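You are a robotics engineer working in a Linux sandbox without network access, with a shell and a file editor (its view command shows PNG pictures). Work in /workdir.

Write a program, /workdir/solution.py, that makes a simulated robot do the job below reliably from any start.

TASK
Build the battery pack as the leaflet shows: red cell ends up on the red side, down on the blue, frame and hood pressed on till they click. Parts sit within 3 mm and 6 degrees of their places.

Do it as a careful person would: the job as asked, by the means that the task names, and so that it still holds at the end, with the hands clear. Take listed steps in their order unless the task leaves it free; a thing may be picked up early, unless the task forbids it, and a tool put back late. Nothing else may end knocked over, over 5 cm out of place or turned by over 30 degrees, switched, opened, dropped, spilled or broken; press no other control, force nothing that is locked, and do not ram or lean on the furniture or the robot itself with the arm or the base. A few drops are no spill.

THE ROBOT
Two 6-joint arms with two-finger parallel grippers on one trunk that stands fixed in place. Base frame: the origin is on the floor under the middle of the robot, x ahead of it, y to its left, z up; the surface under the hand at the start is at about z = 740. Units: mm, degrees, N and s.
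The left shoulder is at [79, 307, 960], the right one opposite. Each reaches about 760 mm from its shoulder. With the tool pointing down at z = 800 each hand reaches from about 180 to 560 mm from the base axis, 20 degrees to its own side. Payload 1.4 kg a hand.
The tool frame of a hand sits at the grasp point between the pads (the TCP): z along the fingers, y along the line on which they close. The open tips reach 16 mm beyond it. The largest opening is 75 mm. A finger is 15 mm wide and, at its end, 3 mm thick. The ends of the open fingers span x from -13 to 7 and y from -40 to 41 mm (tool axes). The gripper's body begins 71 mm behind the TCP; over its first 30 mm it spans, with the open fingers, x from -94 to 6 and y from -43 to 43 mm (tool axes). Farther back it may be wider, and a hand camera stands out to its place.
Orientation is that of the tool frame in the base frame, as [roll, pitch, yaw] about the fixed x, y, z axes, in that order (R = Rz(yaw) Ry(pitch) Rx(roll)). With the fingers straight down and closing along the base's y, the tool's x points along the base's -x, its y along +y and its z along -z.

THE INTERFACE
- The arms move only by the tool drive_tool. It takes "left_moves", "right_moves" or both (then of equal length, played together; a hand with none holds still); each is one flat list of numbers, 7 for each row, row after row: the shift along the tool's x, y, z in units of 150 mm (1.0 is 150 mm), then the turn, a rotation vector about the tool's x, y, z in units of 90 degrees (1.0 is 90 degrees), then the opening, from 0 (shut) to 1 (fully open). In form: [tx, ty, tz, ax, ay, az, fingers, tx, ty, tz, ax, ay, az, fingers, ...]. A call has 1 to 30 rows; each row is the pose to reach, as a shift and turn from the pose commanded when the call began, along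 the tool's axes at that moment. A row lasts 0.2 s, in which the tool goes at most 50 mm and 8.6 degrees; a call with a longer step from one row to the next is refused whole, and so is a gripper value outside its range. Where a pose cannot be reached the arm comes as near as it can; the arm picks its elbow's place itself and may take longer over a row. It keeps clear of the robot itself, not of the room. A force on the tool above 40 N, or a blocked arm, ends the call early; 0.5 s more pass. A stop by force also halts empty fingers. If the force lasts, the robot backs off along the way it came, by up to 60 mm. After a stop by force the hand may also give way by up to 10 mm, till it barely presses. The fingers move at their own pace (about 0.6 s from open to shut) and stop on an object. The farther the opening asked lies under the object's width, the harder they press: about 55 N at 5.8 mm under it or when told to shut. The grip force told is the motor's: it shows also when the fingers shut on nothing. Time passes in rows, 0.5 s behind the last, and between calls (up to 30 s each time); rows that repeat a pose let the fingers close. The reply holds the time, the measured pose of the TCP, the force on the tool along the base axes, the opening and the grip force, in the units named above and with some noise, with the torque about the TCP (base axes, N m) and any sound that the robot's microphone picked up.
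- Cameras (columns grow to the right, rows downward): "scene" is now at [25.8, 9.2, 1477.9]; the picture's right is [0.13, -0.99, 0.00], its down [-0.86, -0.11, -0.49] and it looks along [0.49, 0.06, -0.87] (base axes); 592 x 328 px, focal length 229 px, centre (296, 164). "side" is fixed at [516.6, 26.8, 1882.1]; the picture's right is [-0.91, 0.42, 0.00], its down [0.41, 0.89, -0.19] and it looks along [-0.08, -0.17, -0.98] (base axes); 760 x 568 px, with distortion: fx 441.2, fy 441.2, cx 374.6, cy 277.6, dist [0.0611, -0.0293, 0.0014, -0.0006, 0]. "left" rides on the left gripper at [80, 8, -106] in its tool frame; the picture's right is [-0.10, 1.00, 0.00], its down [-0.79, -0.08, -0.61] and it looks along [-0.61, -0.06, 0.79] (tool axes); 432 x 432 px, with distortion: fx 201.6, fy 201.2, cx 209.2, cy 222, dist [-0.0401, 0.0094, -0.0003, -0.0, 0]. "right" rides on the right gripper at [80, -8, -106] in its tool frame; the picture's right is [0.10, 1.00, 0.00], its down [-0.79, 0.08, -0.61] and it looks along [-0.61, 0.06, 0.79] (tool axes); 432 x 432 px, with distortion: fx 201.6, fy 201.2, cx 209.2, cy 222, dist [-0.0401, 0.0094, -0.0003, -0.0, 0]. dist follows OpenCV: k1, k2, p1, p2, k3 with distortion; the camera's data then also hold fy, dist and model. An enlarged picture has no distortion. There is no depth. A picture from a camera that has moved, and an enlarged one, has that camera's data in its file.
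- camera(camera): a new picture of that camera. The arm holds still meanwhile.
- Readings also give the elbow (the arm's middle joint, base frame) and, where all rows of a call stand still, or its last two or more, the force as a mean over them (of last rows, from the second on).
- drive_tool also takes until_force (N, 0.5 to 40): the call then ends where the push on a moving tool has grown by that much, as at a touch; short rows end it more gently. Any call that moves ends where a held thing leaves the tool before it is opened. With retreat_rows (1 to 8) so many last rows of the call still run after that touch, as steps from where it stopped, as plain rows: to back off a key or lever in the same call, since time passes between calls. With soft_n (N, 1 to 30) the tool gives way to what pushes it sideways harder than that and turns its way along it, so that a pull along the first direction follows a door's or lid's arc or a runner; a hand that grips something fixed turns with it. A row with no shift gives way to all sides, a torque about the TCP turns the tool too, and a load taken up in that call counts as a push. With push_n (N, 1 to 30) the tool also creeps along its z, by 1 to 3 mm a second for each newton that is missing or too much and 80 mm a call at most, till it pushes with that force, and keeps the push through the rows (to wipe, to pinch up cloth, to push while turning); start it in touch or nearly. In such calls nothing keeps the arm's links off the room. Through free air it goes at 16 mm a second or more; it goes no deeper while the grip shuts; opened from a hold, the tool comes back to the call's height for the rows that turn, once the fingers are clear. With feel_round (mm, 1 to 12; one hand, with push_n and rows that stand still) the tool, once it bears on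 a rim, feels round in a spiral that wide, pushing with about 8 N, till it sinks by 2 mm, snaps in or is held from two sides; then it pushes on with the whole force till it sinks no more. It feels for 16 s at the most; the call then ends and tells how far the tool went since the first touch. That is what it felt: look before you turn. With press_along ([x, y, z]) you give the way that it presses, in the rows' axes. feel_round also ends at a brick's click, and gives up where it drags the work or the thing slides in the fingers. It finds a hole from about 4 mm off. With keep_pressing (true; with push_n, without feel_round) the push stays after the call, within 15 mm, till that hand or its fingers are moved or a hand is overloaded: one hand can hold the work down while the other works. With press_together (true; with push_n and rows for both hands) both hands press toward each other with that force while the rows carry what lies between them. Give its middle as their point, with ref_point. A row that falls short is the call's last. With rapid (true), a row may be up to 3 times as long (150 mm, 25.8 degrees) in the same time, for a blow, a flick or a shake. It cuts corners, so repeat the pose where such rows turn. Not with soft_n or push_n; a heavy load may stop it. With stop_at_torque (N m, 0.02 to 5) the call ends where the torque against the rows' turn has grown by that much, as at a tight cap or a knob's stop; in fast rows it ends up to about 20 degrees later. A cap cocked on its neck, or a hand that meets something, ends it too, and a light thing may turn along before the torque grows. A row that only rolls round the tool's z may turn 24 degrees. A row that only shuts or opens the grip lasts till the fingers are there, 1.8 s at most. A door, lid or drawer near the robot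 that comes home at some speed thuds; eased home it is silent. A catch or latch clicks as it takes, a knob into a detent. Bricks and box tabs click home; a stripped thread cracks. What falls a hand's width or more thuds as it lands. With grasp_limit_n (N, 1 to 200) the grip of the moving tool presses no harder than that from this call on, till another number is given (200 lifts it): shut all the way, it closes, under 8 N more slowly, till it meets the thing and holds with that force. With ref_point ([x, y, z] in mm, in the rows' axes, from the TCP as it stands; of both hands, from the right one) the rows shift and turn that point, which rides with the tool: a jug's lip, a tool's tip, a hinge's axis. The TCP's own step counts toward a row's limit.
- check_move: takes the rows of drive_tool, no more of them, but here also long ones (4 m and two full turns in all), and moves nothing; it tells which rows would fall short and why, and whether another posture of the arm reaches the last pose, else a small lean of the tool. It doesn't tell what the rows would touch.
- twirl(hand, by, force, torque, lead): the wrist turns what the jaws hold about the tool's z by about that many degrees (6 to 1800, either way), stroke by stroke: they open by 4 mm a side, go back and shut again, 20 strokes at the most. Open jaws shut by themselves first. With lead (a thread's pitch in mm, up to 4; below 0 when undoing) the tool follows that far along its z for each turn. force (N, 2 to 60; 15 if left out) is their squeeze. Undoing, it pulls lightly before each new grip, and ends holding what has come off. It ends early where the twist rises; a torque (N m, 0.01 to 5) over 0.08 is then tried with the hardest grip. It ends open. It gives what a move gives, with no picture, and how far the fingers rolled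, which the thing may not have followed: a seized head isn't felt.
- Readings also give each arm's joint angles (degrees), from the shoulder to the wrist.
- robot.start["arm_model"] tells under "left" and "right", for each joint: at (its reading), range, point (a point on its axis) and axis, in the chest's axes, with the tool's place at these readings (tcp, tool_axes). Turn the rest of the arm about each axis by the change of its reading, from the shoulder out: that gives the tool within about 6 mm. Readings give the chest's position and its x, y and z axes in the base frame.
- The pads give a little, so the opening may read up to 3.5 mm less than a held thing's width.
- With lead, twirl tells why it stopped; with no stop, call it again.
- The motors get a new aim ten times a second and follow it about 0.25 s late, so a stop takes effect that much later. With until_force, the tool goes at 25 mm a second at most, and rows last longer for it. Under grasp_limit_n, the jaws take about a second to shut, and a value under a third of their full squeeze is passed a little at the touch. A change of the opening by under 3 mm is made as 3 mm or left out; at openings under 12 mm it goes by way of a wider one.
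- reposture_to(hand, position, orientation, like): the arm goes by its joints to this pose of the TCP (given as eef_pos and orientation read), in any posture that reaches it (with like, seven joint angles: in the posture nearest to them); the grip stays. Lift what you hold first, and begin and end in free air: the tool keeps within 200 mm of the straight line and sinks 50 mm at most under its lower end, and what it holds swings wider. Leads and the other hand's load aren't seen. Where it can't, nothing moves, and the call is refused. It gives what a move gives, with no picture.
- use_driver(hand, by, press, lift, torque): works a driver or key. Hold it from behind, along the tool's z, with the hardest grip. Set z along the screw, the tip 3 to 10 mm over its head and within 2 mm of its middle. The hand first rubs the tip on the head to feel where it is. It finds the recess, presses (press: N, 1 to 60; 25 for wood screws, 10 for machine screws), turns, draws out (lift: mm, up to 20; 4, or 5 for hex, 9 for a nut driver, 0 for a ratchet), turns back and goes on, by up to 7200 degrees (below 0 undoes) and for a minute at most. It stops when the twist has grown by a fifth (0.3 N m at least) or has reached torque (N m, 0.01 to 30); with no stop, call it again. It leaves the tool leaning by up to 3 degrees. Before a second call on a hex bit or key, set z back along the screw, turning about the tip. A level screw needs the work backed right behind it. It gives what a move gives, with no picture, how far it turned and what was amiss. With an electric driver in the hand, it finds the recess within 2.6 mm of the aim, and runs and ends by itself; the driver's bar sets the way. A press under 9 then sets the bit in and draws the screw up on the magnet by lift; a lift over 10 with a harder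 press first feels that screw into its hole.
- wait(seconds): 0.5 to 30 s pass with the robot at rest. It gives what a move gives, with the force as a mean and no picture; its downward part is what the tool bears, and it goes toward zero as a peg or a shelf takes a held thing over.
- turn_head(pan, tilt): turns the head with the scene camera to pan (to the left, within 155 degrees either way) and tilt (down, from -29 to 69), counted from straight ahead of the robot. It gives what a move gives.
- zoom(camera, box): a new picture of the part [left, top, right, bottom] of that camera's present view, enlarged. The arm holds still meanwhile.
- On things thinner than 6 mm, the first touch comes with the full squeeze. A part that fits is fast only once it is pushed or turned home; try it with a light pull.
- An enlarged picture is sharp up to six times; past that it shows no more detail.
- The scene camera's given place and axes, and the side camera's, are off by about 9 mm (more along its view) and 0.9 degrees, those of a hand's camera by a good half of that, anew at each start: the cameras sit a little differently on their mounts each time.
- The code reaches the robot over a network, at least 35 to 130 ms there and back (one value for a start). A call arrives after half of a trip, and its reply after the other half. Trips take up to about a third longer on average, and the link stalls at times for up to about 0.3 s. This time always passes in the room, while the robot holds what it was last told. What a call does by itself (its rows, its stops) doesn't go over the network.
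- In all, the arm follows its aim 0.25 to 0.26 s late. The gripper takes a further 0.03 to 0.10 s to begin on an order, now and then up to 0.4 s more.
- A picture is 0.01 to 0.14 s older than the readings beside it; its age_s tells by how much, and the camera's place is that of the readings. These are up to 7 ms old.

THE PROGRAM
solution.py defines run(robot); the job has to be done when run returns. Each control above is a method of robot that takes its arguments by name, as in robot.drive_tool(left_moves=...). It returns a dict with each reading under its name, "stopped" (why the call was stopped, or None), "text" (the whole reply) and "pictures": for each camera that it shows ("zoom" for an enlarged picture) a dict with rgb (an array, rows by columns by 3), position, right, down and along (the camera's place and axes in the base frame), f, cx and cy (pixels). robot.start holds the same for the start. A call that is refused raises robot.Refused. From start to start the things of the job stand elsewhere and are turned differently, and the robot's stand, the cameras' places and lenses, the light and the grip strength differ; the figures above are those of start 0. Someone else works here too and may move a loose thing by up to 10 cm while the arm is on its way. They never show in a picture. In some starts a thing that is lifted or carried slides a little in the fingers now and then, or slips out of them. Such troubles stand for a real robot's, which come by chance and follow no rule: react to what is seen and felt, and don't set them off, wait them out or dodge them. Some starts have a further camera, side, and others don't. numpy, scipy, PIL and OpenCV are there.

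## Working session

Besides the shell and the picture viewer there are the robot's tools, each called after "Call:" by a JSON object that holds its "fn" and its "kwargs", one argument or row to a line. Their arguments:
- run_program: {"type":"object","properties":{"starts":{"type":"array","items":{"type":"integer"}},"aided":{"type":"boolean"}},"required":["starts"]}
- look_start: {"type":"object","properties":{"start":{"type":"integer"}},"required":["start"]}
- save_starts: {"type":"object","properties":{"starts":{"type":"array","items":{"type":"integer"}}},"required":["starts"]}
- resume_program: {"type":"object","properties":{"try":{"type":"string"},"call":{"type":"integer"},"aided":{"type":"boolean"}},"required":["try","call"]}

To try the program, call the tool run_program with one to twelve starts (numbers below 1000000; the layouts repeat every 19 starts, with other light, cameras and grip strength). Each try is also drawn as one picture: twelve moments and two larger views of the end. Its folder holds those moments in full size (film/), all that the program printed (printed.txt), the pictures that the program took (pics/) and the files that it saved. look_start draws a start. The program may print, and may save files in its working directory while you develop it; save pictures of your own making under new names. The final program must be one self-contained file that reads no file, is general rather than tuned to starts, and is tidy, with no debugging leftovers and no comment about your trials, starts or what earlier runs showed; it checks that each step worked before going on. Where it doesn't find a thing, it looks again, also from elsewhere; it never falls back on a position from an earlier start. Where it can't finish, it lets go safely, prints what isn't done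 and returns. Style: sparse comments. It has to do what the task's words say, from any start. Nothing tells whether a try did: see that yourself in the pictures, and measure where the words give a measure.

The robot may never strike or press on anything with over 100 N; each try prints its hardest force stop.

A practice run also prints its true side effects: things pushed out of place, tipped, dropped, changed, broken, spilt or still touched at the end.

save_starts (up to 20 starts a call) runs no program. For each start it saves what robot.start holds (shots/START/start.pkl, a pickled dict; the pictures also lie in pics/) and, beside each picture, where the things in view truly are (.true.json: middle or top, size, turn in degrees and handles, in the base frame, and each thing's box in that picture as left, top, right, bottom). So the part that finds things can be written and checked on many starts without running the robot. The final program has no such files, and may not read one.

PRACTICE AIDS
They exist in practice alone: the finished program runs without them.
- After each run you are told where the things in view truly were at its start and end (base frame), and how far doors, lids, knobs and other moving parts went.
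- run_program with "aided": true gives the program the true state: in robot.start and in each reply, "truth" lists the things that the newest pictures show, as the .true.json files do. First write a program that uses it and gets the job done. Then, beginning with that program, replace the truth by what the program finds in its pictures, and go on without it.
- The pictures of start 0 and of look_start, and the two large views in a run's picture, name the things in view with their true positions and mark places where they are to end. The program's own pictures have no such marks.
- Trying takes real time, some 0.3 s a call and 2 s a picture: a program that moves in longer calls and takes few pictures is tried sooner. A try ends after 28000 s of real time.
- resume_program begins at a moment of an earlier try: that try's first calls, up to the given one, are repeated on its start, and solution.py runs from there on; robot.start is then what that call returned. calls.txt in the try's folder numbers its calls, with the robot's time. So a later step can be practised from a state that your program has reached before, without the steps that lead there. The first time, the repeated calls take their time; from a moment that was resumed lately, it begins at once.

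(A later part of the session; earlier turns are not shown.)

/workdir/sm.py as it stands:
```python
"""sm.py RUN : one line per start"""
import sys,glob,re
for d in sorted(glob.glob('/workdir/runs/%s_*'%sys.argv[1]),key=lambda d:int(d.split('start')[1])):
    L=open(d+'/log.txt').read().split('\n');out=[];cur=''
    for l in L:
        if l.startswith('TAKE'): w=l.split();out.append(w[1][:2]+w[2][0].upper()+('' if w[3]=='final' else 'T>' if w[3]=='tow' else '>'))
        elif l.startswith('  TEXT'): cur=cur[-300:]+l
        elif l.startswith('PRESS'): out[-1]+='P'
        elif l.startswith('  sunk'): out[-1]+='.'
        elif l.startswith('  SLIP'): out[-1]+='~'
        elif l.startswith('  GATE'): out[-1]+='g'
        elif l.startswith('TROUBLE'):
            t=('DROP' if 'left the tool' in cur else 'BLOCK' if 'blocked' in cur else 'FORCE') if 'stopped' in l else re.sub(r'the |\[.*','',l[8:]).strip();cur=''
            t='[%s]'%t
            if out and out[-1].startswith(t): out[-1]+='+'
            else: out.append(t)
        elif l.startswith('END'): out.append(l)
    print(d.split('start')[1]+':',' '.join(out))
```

```bash
cd /workdir; python3 sm.py 037; ./lg 037_start68 | tail -60; wc -l *.py | tail -40
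```

```text
68: reR> [red bus bar is not where it was] reR> reR> END 11 [210.4] 131.84
87: reR> reR> reR> END 11 [232.7] 142.72
106: reR> reR> reR> END 11 [233.8] 141.33
125: reR> reR> END 11 [180.4] 113.11
 distrust left [0. 0. 0. 0. 0. 0. 0. 0. 0.] False
 distrust right [0. 0. 0. 0. 0. 0. 0. 0. 0.] False
 truth 0 []
survey [('holder', [488, 188, 751], 0), ('hood', [521, -417, 773], 89), ('blue', [396, -347, 753], 0), ('board', [504, -62, 749], 0), ('red', [801, -213, 753], 0), ('fram
mount left [0.24 3.15 1.36 -0.34 -0.24 -0.11] 0.79
 see 2 l base q 0.76 moved [-19.25 -1.56 -1.19 -1.65 1.83 2.5 ]
 see 3 l base q 0.77 moved [0.1 1.26 1.15 -0.25 0.21 0.06]
 see 4 l base q 0.77 moved [-1.39 -0.82 2.55 0.08 -0.02 0. ]
mount right [-2.04 -1.47 -6.7 0.23 0.23 0.23] 0.76
 see 6 r base q 0.78 moved [-17.53 -4.94 -16.18 -1.35 5.84 0.22]
 see 7 r base q 0.75 moved [-0.31 -4.84 2.21 0.05 0.33 -0.34]
 see 8 r base q 0.76 moved [0.33 3.24 0.41 -0.1 -0.24 -0.09]
 see 9 r red q 0.75 moved [-0.84 -1.17 -5.91 0.74 1.95 0.61]
TAKE red right rake q [11.15 80.73 44.95 -3.6 3.81 -57.61] [1.31 -38.52 10.12] [72.8]
 see 10 r red q 0.09 moved [-6.87 3.13 18.6 -2.78 1.2 -24.72]
TROUBLE the red bus bar is not where it was [77.2] 
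 distrust left [-0.04 -0.34 0.06 0.26 0.15 0.32 1.59 3.28 -2.14] False
 distrust right [0.17 -0.13 -0.18 0.05 0.5 0.24 -0.35 -0.89 0.66] False
 truth 1 []
survey [('holder', [479, 190, 751], 0), ('hood', [508, -417, 773], 89), ('blue', [385, -346, 753], 0), ('board', [493, -61, 749], 0), ('red', [745, -302, 753], 0), ('fram
TAKE red right rake q [-4.37 80.01 49.91 -11.85 -3.81 57.97] [-1.64 10.9 10.22] [91.7]
 see 11 r red q 0.75 moved [-4.51 0.7 -1.78 0.75 -0.61 0.68]
 see 12 r red q 0.74 moved [0.73 1.39 -0.76 0.48 -0.6 0.04]
 servo [1.27 -1.83 -0.81] 0.30
 see 13 r red q 0.75 moved [0.37 0.61 0.42 0.33 -0.41 0.01]
 servo [-0.25 -1.53 -0.62] 0.19
 see 14 r red q 0.73 moved [2.22 0.9 0.04 0.25 -0.29 -0.13]
 servo [1.07 -1.17 0.85] 0.34
 see 15 r red q 0.73 moved [1.02 -0.45 -0.4 0.15 -0.23 -0.08]
 servo [0.52 -0.45 1. ] 1.88
 distrust left [-0.1 -0.08 0.02 0.04 0.09 0.19 0.6 0.86 -0.41] False
 distrust right [0.18 -0.53 0.3 0.53 -0.21 1.03 0.8 -1.41 -0.83] False
 truth 2 []
survey [('holder', [477, 186, 751], 0), ('hood', [509, -413, 773], 89), ('blue', [386, -343, 753], 0), ('board', [493, -61, 749], 0), ('red', [722, -299, 753], 0), ('fram
TAKE red right stage q [2.53 73.41 44.71 22.43 8.38 9.91] cost 24.35 [144.6]
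 see 16 r red q 0.78 moved [-1.86 0.62 0.18 -0.04 -0.81 0.14]
 see 17 r red q 0.75 moved [-0.01 0.6 -0.44 -0.13 -0.16 0.12]
 servo [-1.63 0.79 -4.2 ] 0.48
 see 18 r red q 0.77 moved [-0.38 -0.68 0.13 -0.11 0.03 -0.05]
 servo [0.12 0.02 -0.98] 0.21
 see 19 r red q 0.67 moved [0.14 1. -0.62 0.1 -0.14 -0.01]
 servo [0.26 0.08 -0.46] 0.12
 gripped 19.10 20
 see 20 r red q 0.68 moved [0.12 0.3 -0.12 0.08 -0.09 0.16]
 see 21 r red q 0.68 moved [0.02 1.08 -0.28 0.02 0.02 0.08]
 push 1 moved [-1.36 1.31 -1.83] clicks 0
 down [-1.12 -1.47 -4.35 -0.13 -0.2 0.12] 19.10
 see 22 r red q 0.77 moved [-0.42 0.35 -4.28 0.02 -0.18 0.19]
END 11 [210.4] 131.84
    26 gd.py
    19 gd2.py
    27 gd3.py
     6 hl.py
    10 hl2.py
   416 job.py
   121 kin.py
     8 lagd.py
    10 lay.py
    12 mont.py
   206 parts.py
     9 pl.py
   410 plan.py
     7 qd.py
    18 sm.py
  2170 solution.py
   190 survey.py
    12 sv.py
    10 t11.py
     5 t12.py
    18 tb.py
    15 tc.py
    22 tf.py
    18 th.py
    13 th2.py
    12 tl.py
    13 tl2.py
    32 tp.py
    18 tr.py
    17 trace_.py
    11 ts.py
   249 vis.py
    14 x1.py
    26 x2.py
    22 x3.py
    12 x4.py
    19 x5.py
    51 x6.py
    14 xbegin.py
  5458 total
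```

```bash
cd /workdir; mkdir -p old/v037; cp kin.py vis.py parts.py survey.py plan.py arm.py eyes.py job.py old/v037/; python3 build.py dev; cat build.py; python3 -c "
for s in range(58,80): print(s, s%19, end=' | ')"
```

```text
import sys,re
final=len(sys.argv)>1 and sys.argv[1]=='final'
out=[]
for m in 'kin vis parts survey plan arm eyes job'.split():
    lines=open(f'/workdir/{m}.py').read().split('\n')
    lines=[l for l in lines if not re.match(r'from \w+ import \*  #dev',l) and not (final and l.endswith('#dev'))]
    out.append('\n'.join(lines).strip('\n'))
    if m=='kin' and not final: out.append("import sys,glob;sys.path.insert(0,'/workdir')\nfrom trace_ import *\nimport traceback;STOP=SKIP=FROM=ONLY=HIDE=0;DROP={};DROPPED=[];DROPAT=(.3,.8);PLAN={}\n"+';'.join(sys.argv[2:])+"\nglobals().update(PLAN.get(int(os.getcwd().split('start')[-1]),{}) if 'start' in os.getcwd() else {})")
open('/workdir/solution.py','w').write('\n\n\n'.join(out)+'\n')
58 1 | 59 2 | 60 3 | 61 4 | 62 5 | 63 6 | 64 7 | 65 8 | 66 9 | 67 10 | 68 11 | 69 12 | 70 13 | 71 14 | 72 15 | 73 16 | 74 17 | 75 18 | 76 0 | 77 1 | 78 2 | 79 3 | 
```

Call:
{"fn": "run_program", "kwargs": {
  "starts": [58,59,60,62,64,65,66,67,69,70,76,144]
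}}

```text
start 58: the program ran to its end; ended at 801 s after 441 calls; force stops 0; side effects: none; picture: runs/038_start58/film.png
truly, at the start (base frame, mm): green pack cell middle [473.0, 95.0, 775.0], turned -139.0 degrees; green pack cell middle [627.0, 187.0, 775.0], turned -171.0 degrees; green pack cell middle [333.0, -35.0, 775.0], turned 83.0 degrees; green pack cell middle [441.0, 266.0, 779.0], turned -70.0 degrees; green pack cell middle [377.0, 296.0, 779.0], turned -70.0 degrees; green pack cell middle [407.0, 360.0, 779.0], turned -70.0 degrees; red bus bar middle [471.0, -81.0, 754.0], turned -29.0 degrees; blue bus bar middle [641.0, -379.0, 754.0], turned 163.0 degrees; green circuit board middle [579.0, -251.0, 749.0], turned -173.0 degrees; white spacer frame middle [264.0, -144.0, 749.0], turned 89.0 degrees; clear pack hood middle [449.0, -201.0, 773.0], turned 154.0 degrees; yellow cell holder middle [401.0, 304.0, 751.0], turned -70.0 degrees; pack base middle [580.0, 10.0, 781.0], turned -90.0 degrees; thing middle [519.0, -595.0, 779.0], turned -90.0 degrees; thing middle [627.0, -595.0, 779.0], turned -90.0 degrees
truly, at the end (base frame, mm): green pack cell middle [567.0, 10.0, 789.0], turned -139.0 degrees; green pack cell middle [567.0, -16.0, 789.0], turned 168.0 degrees; green pack cell middle [567.0, 36.0, 789.0], turned 103.0 degrees; green pack cell middle [593.0, 10.0, 789.0], turned -91.0 degrees; green pack cell middle [593.0, 36.0, 789.0], turned -91.0 degrees; green pack cell middle [593.0, -16.0, 789.0], turned -90.0 degrees; red bus bar middle [567.0, 10.0, 838.0], turned -90.0 degrees; blue bus bar middle [593.0, 10.0, 838.0], turned -90.0 degrees; green circuit board middle [579.0, 10.0, 842.0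], turned -90.0 degrees; white spacer frame middle [580.0, 10.0, 822.0], turned 90.0 degrees; clear pack hood middle [580.0, 10.0, 824.0], turned 90.0 degrees
The pack is built.

start 59: the program ran to its end; ended at 921 s after 494 calls; force stops 0; side effects: none; picture: runs/038_start59/film.png
truly, at the start (base frame, mm): green pack cell middle [457.0, 298.0, 775.0], turned -2.0 degrees; green pack cell middle [441.0, 24.0, 775.0], turned 162.0 degrees; green pack cell middle [647.0, 108.0, 775.0], turned -110.0 degrees; green pack cell middle [485.0, 140.0, 779.0], turned -90.0 degrees; green pack cell middle [435.0, 190.0, 779.0], turned -90.0 degrees; green pack cell middle [485.0, 240.0, 779.0], turned -90.0 degrees; red bus bar middle [444.0, -323.0, 754.0], turned -161.0 degrees; blue bus bar middle [453.0, -153.0, 754.0], turned 105.0 degrees; green circuit board middle [355.0, -200.0, 749.0], turned 82.0 degrees; white spacer frame middle [495.0, -516.0, 749.0], turned 145.0 degrees; clear pack hood middle [224.0, -263.0, 773.0], turned 104.0 degrees; thing middle [521.0, 515.0, 778.0], turned -90.0 degrees; yellow cell holder middle [460.0, 190.0, 751.0], turned -90.0 degrees; pack base middle [580.0, -90.0, 781.0], turned -90.0 degrees; thing middle [627.0, 515.0, 778.0], turned -90.0 degrees; thing middle [521.0, 725.0, 778.0], turned -90.0 degrees
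truly, at the end (base frame, mm): green pack cell middle [567.0, -64.0, 789.0], turned -42.0 degrees; green pack cell middle [567.0, -90.0, 789.0], turned 142.0 degrees; green pack cell middle [567.0, -116.0, 789.0], turned -130.0 degrees; green pack cell middle [593.0, -90.0, 789.0], turned -108.0 degrees; green pack cell middle [593.0, -116.0, 789.0], turned -121.0 degrees; green pack cell middle [593.0, -64.0, 789.0], turned -140.0 degrees; red bus bar middle [566.0, -90.0, 838.0], turned -90.0 degrees; blue bus bar middle [593.0, -90.0, 838.0], turned -90.0 degrees; green circuit board middle [580.0, -90.0, 842.0], turned -90.0 degrees; white spacer frame middle [580.0, -90.0, 822.0], turned -90.0 degrees; clear pack hood middle [580.0, -90.0, 824.0], turned 89.0 degrees
The pack is built.

start 60: the program ran to its end; ended at 902 s after 537 calls; force stops 0; side effects: none; picture: runs/038_start60/film.png
truly, at the start (base frame, mm): green pack cell middle [499.0, 214.0, 775.0], turned 6.0 degrees; green pack cell middle [372.0, -6.0, 775.0], turned -160.0 degrees; green pack cell middle [476.0, -236.0, 775.0], turned -111.0 degrees; green pack cell middle [592.0, 28.0, 779.0], turned -115.0 degrees; green pack cell middle [568.0, 95.0, 779.0], turned -115.0 degrees; green pack cell middle [634.0, 119.0, 779.0], turned -115.0 degrees; red bus bar middle [412.0, -177.0, 754.0], turned -172.0 degrees; blue bus bar middle [553.0, -192.0, 754.0], turned -72.0 degrees; green circuit board middle [499.0, -58.0, 749.0], turned -93.0 degrees; white spacer frame middle [509.0, -333.0, 749.0], turned -179.0 degrees; clear pack hood middle [475.0, -476.0, 773.0], turned 87.0 degrees; thing middle [571.0, 465.0, 778.0], turned -90.0 degrees; pack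 base middle [630.0, -140.0, 781.0], turned -90.0 degrees; thing middle [571.0, 675.0, 778.0], turned -90.0 degrees; thing middle [677.0, 465.0, 778.0], turned -90.0 degrees
truly, at the end (base frame, mm): green pack cell middle [617.0, -114.0, 789.0], turned -24.0 degrees; green pack cell middle [617.0, -141.0, 789.0], turned 169.0 degrees; green pack cell middle [617.0, -166.0, 789.0], turned -112.0 degrees; green pack cell middle [643.0, -140.0, 789.0], turned -136.0 degrees; green pack cell middle [643.0, -166.0, 789.0], turned -146.0 degrees; green pack cell middle [643.0, -114.0, 789.0], turned -136.0 degrees; red bus bar middle [617.0, -140.0, 838.0], turned -89.0 degrees; blue bus bar middle [643.0, -140.0, 838.0], turned -91.0 degrees; green circuit board middle [629.0, -140.0, 842.0], turned -90.0 degrees; white spacer frame middle [630.0, -140.0, 822.0], turned -90.0 degrees; clear pack hood middle [630.0, -140.0, 824.0], turned 90.0 degrees
Setback: something is in the way of the right hand
Setback: something is in the way of the right hand
The pack is built.

start 62: the program ran to its end; ended at 1028 s after 583 calls; force stops 0; side effects: none; picture: runs/038_start62/film.png
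truly, at the start (base frame, mm): green pack cell middle [463.0, 456.0, 775.0], turned 21.0 degrees; green pack cell middle [570.0, 77.0, 775.0], turned -16.0 degrees; green pack cell middle [488.0, 143.0, 775.0], turned 130.0 degrees; green pack cell middle [597.0, 266.0, 779.0], turned -103.0 degrees; green pack cell middle [560.0, 326.0, 779.0], turned -103.0 degrees; green pack cell middle [620.0, 364.0, 779.0], turned -103.0 degrees; red bus bar middle [656.0, -124.0, 754.0], turned 67.0 degrees; blue bus bar middle [531.0, -228.0, 754.0], turned -130.0 degrees; green circuit board middle [420.0, 47.0, 749.0], turned -117.0 degrees; white spacer frame middle [445.0, -90.0, 749.0], turned -160.0 degrees; clear pack hood middle [372.0, -341.0, 773.0], turned -20.0 degrees; thing middle [619.0, -545.0, 779.0], turned -90.0 degrees; yellow cell holder middle [584.0, 320.0, 751.0], turned -103.0 degrees
truly, at the end (base frame, mm): green pack cell middle [668.0, 86.0, 789.0], turned -13.0 degrees; green pack cell middle [667.0, 60.0, 789.0], turned -28.0 degrees; green pack cell middle [667.0, 34.0, 789.0], turned 121.0 degrees; green pack cell middle [693.0, 86.0, 789.0], turned -124.0 degrees; green pack cell middle [693.0, 59.0, 789.0], turned -124.0 degrees; green pack cell middle [693.0, 34.0, 789.0], turned -147.0 degrees; red bus bar middle [667.0, 60.0, 838.0], turned -89.0 degrees; blue bus bar middle [693.0, 60.0, 838.0], turned -90.0 degrees; green circuit board middle [679.0, 60.0, 842.0], turned -91.0 degrees; white spacer frame middle [680.0, 60.0, 822.0], turned -90.0 degrees; clear pack hood middle [680.0, 60.0, 824.0], turned 90.0 degrees
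Setback: the red bus bar is not where it was
The pack is built.

start 64: the program ran to its end; ended at 972 s after 554 calls; force stops 0; side effects: none; picture: runs/038_start64/film.png
truly, at the start (base frame, mm): green pack cell middle [486.0, 36.0, 775.0], turned 20.0 degrees; green pack cell middle [431.0, 24.0, 775.0], turned 10.0 degrees; green pack cell middle [564.0, 316.0, 775.0], turned 80.0 degrees; green pack cell middle [623.0, 168.0, 779.0], turned -58.0 degrees; green pack cell middle [554.0, 183.0, 779.0], turned -58.0 degrees; green pack cell middle [570.0, 252.0, 779.0], turned -58.0 degrees; red bus bar middle [519.0, -330.0, 754.0], turned 56.0 degrees; blue bus bar middle [433.0, -454.0, 754.0], turned 179.0 degrees; green circuit board middle [471.0, -101.0, 749.0], turned -126.0 degrees; white spacer frame middle [572.0, -203.0, 749.0], turned -5.0 degrees; clear pack hood middle [777.0, -327.0, 773.0], turned 22.0 degrees; yellow cell holder middle [575.0, 196.0, 751.0], turned -58.0 degrees; pack base middle [630.0, -40.0, 781.0], turned -90.0 degrees; thing middle [569.0, -645.0, 779.0], turned -90.0 degrees
truly, at the end (base frame, mm): green pack cell middle [617.0, -13.0, 789.0], turned 11.0 degrees; green pack cell middle [616.0, -66.0, 789.0], turned -11.0 degrees; green pack cell middle [616.0, -40.0, 789.0], turned 40.0 degrees; green pack cell middle [642.0, -66.0, 789.0], turned -87.0 degrees; green pack cell middle [643.0, -14.0, 789.0], turned -83.0 degrees; green pack cell middle [643.0, -39.0, 789.0], turned -96.0 degrees; red bus bar middle [616.0, -40.0, 838.0], turned -90.0 degrees; blue bus bar middle [642.0, -40.0, 838.0], turned -90.0 degrees; green circuit board middle [629.0, -40.0, 842.0],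 turned -91.0 degrees; white spacer frame middle [629.0, -40.0, 822.0], turned 90.0 degrees; clear pack hood middle [629.0, -40.0, 824.0], turned 90.0 degrees
Setback: the circuit board is not where it was
The pack is built.

start 65: the program ran to its end; ended at 1012 s after 564 calls; force stops 0; side effects: none; picture: runs/038_start65/film.png
truly, at the start (base frame, mm): green pack cell middle [706.0, 105.0, 775.0], turned 11.0 degrees; green pack cell middle [619.0, 76.0, 775.0], turned -162.0 degrees; green pack cell middle [495.0, 59.0, 775.0], turned -165.0 degrees; green pack cell middle [572.0, 216.0, 779.0], turned -68.0 degrees; green pack cell middle [507.0, 243.0, 779.0], turned -68.0 degrees; green pack cell middle [535.0, 308.0, 779.0], turned -68.0 degrees; red bus bar middle [561.0, -386.0, 754.0], turned 90.0 degrees; blue bus bar middle [473.0, -495.0, 754.0], turned -119.0 degrees; green circuit board middle [429.0, -223.0, 749.0], turned 83.0 degrees; white spacer frame middle [511.0, -97.0, 749.0], turned -17.0 degrees; clear pack hood middle [675.0, -334.0, 773.0], turned -152.0 degrees; yellow cell holder middle [530.0, 253.0, 751.0], turned -68.0 degrees; thing middle [621.0, 565.0, 778.0], turned -90.0 degrees
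truly, at the end (base frame, mm): green pack cell middle [666.0, -14.0, 789.0], turned 2.0 degrees; green pack cell middle [666.0, -67.0, 789.0], turned -168.0 degrees; green pack cell middle [666.0, -40.0, 789.0], turned 176.0 degrees; green pack cell middle [692.0, -66.0, 789.0], turned -82.0 degrees; green pack cell middle [692.0, -41.0, 789.0], turned -102.0 degrees; green pack cell middle [692.0, -14.0, 789.0], turned -88.0 degrees; red bus bar middle [666.0, -41.0, 838.0], turned -90.0 degrees; blue bus bar middle [692.0, -41.0, 838.0], turned -90.0 degrees; green circuit board middle [678.0, -41.0, 842.0], turned -90.0 degrees; white spacer frame middle [679.0, -40.0, 822.0], turned -90.0 degrees; clear pack hood middle [679.0, -40.0, 824.0], turned 90.0 degrees
Setback: the right arm was stopped
The pack is built.

start 66: the program ran to its end; ended at 961 s after 559 calls; force stops 0; side effects: none; picture: runs/038_start66/film.png
truly, at the start (base frame, mm): green pack cell middle [554.0, 284.0, 775.0], turned 102.0 degrees; green pack cell middle [416.0, 232.0, 775.0], turned -115.0 degrees; green pack cell middle [469.0, 256.0, 775.0], turned 156.0 degrees; green pack cell middle [493.0, 349.0, 779.0], turned -92.0 degrees; green pack cell middle [445.0, 400.0, 779.0], turned -92.0 degrees; green pack cell middle [496.0, 449.0, 779.0], turned -92.0 degrees; red bus bar middle [321.0, -124.0, 754.0], turned -107.0 degrees; blue bus bar middle [497.0, -40.0, 754.0], turned -93.0 degrees; green circuit board middle [485.0, 139.0, 749.0], turned -84.0 degrees; white spacer frame middle [354.0, 146.0, 749.0], turned 36.0 degrees; clear pack hood middle [728.0, -62.0, 773.0], turned -97.0 degrees; yellow cell holder middle [470.0, 400.0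, 751.0], turned -92.0 degrees
truly, at the end (base frame, mm): green pack cell middle [617.0, 160.0, 789.0], turned 82.0 degrees; green pack cell middle [617.0, 186.0, 789.0], turned -115.0 degrees; green pack cell middle [617.0, 134.0, 789.0], turned 126.0 degrees; green pack cell middle [643.0, 134.0, 789.0], turned -122.0 degrees; green pack cell middle [643.0, 186.0, 789.0], turned -111.0 degrees; green pack cell middle [643.0, 160.0, 789.0], turned -124.0 degrees; red bus bar middle [616.0, 160.0, 838.0], turned -91.0 degrees; blue bus bar middle [643.0, 160.0, 838.0], turned -91.0 degrees; green circuit board middle [629.0, 160.0, 842.0], turned -90.0 degrees; white spacer frame middle [630.0, 160.0, 822.0], turned 90.0 degrees; clear pack hood middle [630.0, 160.0, 824.0], turned 90.0 degrees
Setback: something is in the way of the right hand
Setback: something is in the way of the left hand
The pack is built.

start 67: the program ran to its end; ended at 1143 s after 673 calls; force stops 0; side effects: none; picture: runs/038_start67/film.png
truly, at the start (base frame, mm): green pack cell middle [582.0, 251.0, 775.0], turned -121.0 degrees; green pack cell middle [750.0, 132.0, 775.0], turned -93.0 degrees; green pack cell middle [451.0, 7.0, 775.0], turned 155.0 degrees; green pack cell middle [506.0, 183.0, 779.0], turned -64.0 degrees; green pack cell middle [439.0, 206.0, 779.0], turned -64.0 degrees; green pack cell middle [462.0, 273.0, 779.0], turned -64.0 degrees; red bus bar middle [556.0, -474.0, 754.0], turned -166.0 degrees; blue bus bar middle [500.0, -395.0, 754.0], turned -14.0 degrees; green circuit board middle [559.0, -295.0, 749.0], turned -23.0 degrees; white spacer frame middle [511.0, -170.0, 749.0], turned -5.0 degrees; clear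 pack hood middle [710.0, -235.0, 773.0], turned -21.0 degrees; yellow cell holder middle [462.0, 217.0, 751.0], turned -64.0 degrees; thing middle [621.0, 565.0, 778.0], turned -90.0 degrees
truly, at the end (base frame, mm): green pack cell middle [667.0, -66.0, 789.0], turned -160.0 degrees; green pack cell middle [667.0, -14.0, 789.0], turned -113.0 degrees; green pack cell middle [667.0, -40.0, 789.0], turned 137.0 degrees; green pack cell middle [693.0, -66.0, 789.0], turned -88.0 degrees; green pack cell middle [693.0, -40.0, 789.0], turned -95.0 degrees; green pack cell middle [693.0, -14.0, 789.0], turned -95.0 degrees; red bus bar middle [667.0, -40.0, 838.0], turned -90.0 degrees; blue bus bar middle [693.0, -41.0, 838.0], turned -91.0 degrees; green circuit board middle [680.0, -41.0, 842.0], turned -91.0 degrees; white spacer frame middle [680.0, -40.0, 822.0], turned 90.0 degrees; clear pack hood middle [680.0, -40.0, 824.0], turned 89.0 degrees
Setback: the cell with its red end up does not go in
The pack is built.

start 69: the program ran to its end; ended at 998 s after 557 calls; force stops 0; side effects: none; picture: runs/038_start69/film.png
truly, at the start (base frame, mm): green pack cell middle [563.0, 60.0, 775.0], turned 19.0 degrees; green pack cell middle [483.0, -40.0, 775.0], turned 91.0 degrees; green pack cell middle [500.0, 65.0, 775.0], turned 178.0 degrees; green pack cell middle [484.0, 221.0, 779.0], turned -105.0 degrees; green pack cell middle [449.0, 282.0, 779.0], turned -105.0 degrees; green pack cell middle [510.0, 317.0, 779.0], turned -105.0 degrees; red bus bar middle [419.0, -493.0, 754.0], turned 51.0 degrees; blue bus bar middle [369.0, -95.0, 754.0], turned -14.0 degrees; green circuit board middle [398.0, -294.0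, 749.0], turned 60.0 degrees; white spacer frame middle [552.0, -215.0, 749.0], turned 150.0 degrees; clear pack hood middle [642.0, -390.0, 773.0], turned 73.0 degrees; yellow cell holder middle [473.0, 275.0, 751.0], turned -105.0 degrees; pack base middle [580.0, -40.0, 781.0], turned -90.0 degrees
truly, at the end (base frame, mm): green pack cell middle [567.0, -39.0, 789.0], turned -3.0 degrees; green pack cell middle [567.0, -66.0, 789.0], turned 81.0 degrees; green pack cell middle [567.0, -13.0, 789.0], turned 179.0 degrees; green pack cell middle [593.0, -66.0, 789.0], turned -145.0 degrees; green pack cell middle [593.0, -13.0, 789.0], turned -134.0 degrees; green pack cell middle [593.0, -40.0, 789.0], turned -149.0 degrees; red bus bar middle [566.0, -40.0, 838.0], turned -91.0 degrees; blue bus bar middle [592.0, -40.0, 838.0], turned -91.0 degrees; green circuit board middle [579.0, -40.0, 842.0], turned -91.0 degrees; white spacer frame middle [579.0, -40.0, 822.0], turned 89.0 degrees; clear pack hood middle [579.0, -40.0, 824.0], turned 90.0 degrees
The pack is built.

start 70: the program ran to its end; ended at 1601 s after 1466 calls; force stops 0; side effects: none; picture: runs/038_start70/film.png
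truly, at the start (base frame, mm): green pack cell middle [629.0, 63.0, 775.0], turned -51.0 degrees; green pack cell middle [489.0, 49.0, 775.0], turned -92.0 degrees; green pack cell middle [595.0, 12.0, 775.0], turned 7.0 degrees; green pack cell middle [521.0, 113.0, 779.0], turned -83.0 degrees; green pack cell middle [466.0, 156.0, 779.0], turned -83.0 degrees; green pack cell middle [510.0, 212.0, 779.0], turned -83.0 degrees; red bus bar middle [507.0, -421.0, 754.0], turned 54.0 degrees; blue bus bar middle [647.0, -311.0, 754.0], turned -69.0 degrees; green circuit board middle [482.0, -96.0, 749.0], turned -117.0 degrees; white spacer frame middle [333.0, -116.0, 749.0], turned 115.0 degrees; clear pack hood middle [331.0, -307.0, 773.0], turned 85.0 degrees; thing middle [571.0, 465.0, 778.0], turned -90.0 degrees; yellow cell holder middle [490.0, 159.0, 751.0], turned -83.0 degrees; thing middle [571.0, 675.0, 778.0], turned -90.0 degrees; pack base middle [630.0, -140.0, 781.0], turned -90.0 degrees; thing middle [677.0, 465.0, 778.0], turned -90.0 degrees
truly, at the end (base frame, mm): green pack cell middle [617.0, -114.0, 789.0], turned -61.0 degrees; green pack cell middle [617.0, -140.0, 789.0], turned -121.0 degrees; green pack cell middle [617.0, -166.0, 789.0], turned -12.0 degrees; green pack cell middle [643.0, -166.0, 789.0], turned -113.0 degrees; green pack cell middle [643.0, -140.0, 789.0], turned -124.0 degrees; green pack cell middle [643.0, -114.0, 789.0], turned -113.0 degrees; red bus bar middle [617.0, -140.0, 838.0], turned -91.0 degrees; blue bus bar middle [643.0, -140.0, 838.0], turned -90.0 degrees; green circuit board middle [630.0, -141.0, 842.0], turned -91.0 degrees; white spacer frame middle [630.0, -140.0, 822.0], turned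 90.0 degrees; clear pack hood middle [513.0, -306.0, 786.0], turned 105.0 degrees
Setback: no grip reaches the hood
Setback: the right arm was stopped
Setback: the hood is not seen
Setback: the hood is not seen
Setback: the hood is not seen
Setback: the hood is not seen
Setback: the hood is not seen
Setback: the hood is not seen
Setback: the hood is not seen
Setback: the hood is not seen
Setback: the hood is not seen
Setback: the hood is not seen
Setback: the hood is not seen
Setback: the hood is not seen
Not done: hood

start 76: the program ran to its end; ended at 1034 s after 612 calls; force stops 0; side effects: none; picture: runs/038_start76/film.png
truly, at the start (base frame, mm): green pack cell middle [613.0, 86.0, 775.0], turned -39.0 degrees; green pack cell middle [519.0, 355.0, 775.0], turned -179.0 degrees; green pack cell middle [417.0, -35.0, 775.0], turned 68.0 degrees; green pack cell middle [500.0, 143.0, 779.0], turned -95.0 degrees; green pack cell middle [454.0, 197.0, 779.0], turned -95.0 degrees; green pack cell middle [508.0, 242.0, 779.0], turned -95.0 degrees; red bus bar middle [463.0, -233.0, 754.0], turned -24.0 degrees; blue bus bar middle [423.0, -150.0, 754.0], turned -162.0 degrees; green circuit board middle [425.0, -397.0, 749.0], turned 97.0 degrees; white spacer frame middle [318.0, 59.0, 749.0], turned -158.0 degrees; clear pack hood middle [553.0, -473.0, 773.0], turned 1.0 degrees; thing middle [521.0, 565.0, 778.0], turned -90.0 degrees; yellow cell holder middle [479.0, 195.0, 751.0], turned -95.0 degrees; pack base middle [580.0, -40.0, 781.0], turned -90.0 degrees; thing middle [627.0, 565.0, 778.0], turned -90.0 degrees
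truly, at the end (base frame, mm): green pack cell middle [567.0, -66.0, 789.0], turned -57.0 degrees; green pack cell middle [567.0, -40.0, 789.0], turned 143.0 degrees; green pack cell middle [566.0, -14.0, 789.0], turned 64.0 degrees; green pack cell middle [593.0, -40.0, 789.0], turned -100.0 degrees; green pack cell middle [593.0, -66.0, 789.0], turned -123.0 degrees; green pack cell middle [593.0, -14.0, 789.0], turned -115.0 degrees; red bus bar middle [463.0, -233.0, 754.0], turned -24.0 degrees; blue bus bar middle [423.0, -150.0, 754.0], turned -162.0 degrees; green circuit board middle [425.0, -397.0, 749.0], turned 97.0 degrees; white spacer frame middle [562.0, -31.0, 833.0], turned -80.0 degrees; clear pack hood middle [553.0, -473.0, 773.0], turned 1.0 degrees
Setback: the frame does not sit in its place
Setback: the frame does not sit in its place
Setback: the frame does not sit in its place
Setback: the frame does not sit in its place
Setback: the frame does not sit in its place
Setback: the frame does not sit in its place
Setback: the frame does not sit in its place
Setback: the frame does not sit in its place
Setback: the frame does not sit in its place
Setback: the frame does not sit in its place
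Setback: the frame does not sit in its place
Setback: the frame does not sit in its place
Setback: the frame does not sit in its place
Setback: the frame does not sit in its place
Not done: frame, blue bus bar, red bus bar, circuit board, hood

start 144: the program ran to its end; ended at 1093 s after 585 calls; force stops 0; side effects: none; picture: runs/038_start144/film.png
truly, at the start (base frame, mm): green pack cell middle [351.0, -31.0, 775.0], turned 24.0 degrees; green pack cell middle [639.0, 47.0, 775.0], turned 121.0 degrees; green pack cell middle [562.0, 160.0, 775.0], turned -179.0 degrees; green pack cell middle [504.0, 139.0, 779.0], turned -88.0 degrees; green pack cell middle [452.0, 187.0, 779.0], turned -88.0 degrees; green pack cell middle [500.0, 239.0, 779.0], turned -88.0 degrees; red bus bar middle [779.0, -210.0, 754.0], turned -179.0 degrees; blue bus bar middle [383.0, -342.0, 754.0], turned 68.0 degrees; green circuit board middle [491.0, -60.0, 749.0], turned 131.0 degrees; white spacer frame middle [531.0, -264.0, 749.0], turned -58.0 degrees; clear pack hood middle [505.0, -411.0, 773.0], turned -22.0 degrees; thing middle [571.0, 515.0, 778.0], turned -90.0 degrees; yellow cell holder middle [477.0, 188.0, 751.0], turned -88.0 degrees; thing middle [569.0, -695.0, 779.0], turned -90.0 degrees
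truly, at the end (base frame, mm): green pack cell middle [616.0, -116.0, 789.0], turned 4.0 degrees; green pack cell middle [617.0, -91.0, 789.0], turned 101.0 degrees; green pack cell middle [617.0, -64.0, 789.0], turned 171.0 degrees; green pack cell middle [642.0, -116.0, 789.0], turned -101.0 degrees; green pack cell middle [643.0, -90.0, 789.0], turned -123.0 degrees; green pack cell middle [643.0, -64.0, 789.0], turned -107.0 degrees; red bus bar middle [616.0, -90.0, 838.0], turned -91.0 degrees; blue bus bar middle [643.0, -91.0, 838.0], turned -90.0 degrees; green circuit board middle [630.0, -90.0, 842.0], turned -90.0 degrees; white spacer frame middle [629.0, -90.0, 822.0], turned -90.0 degrees; clear pack hood middle [629.0, -90.0, 824.0], turned 90.0 degrees
The pack is built.
```

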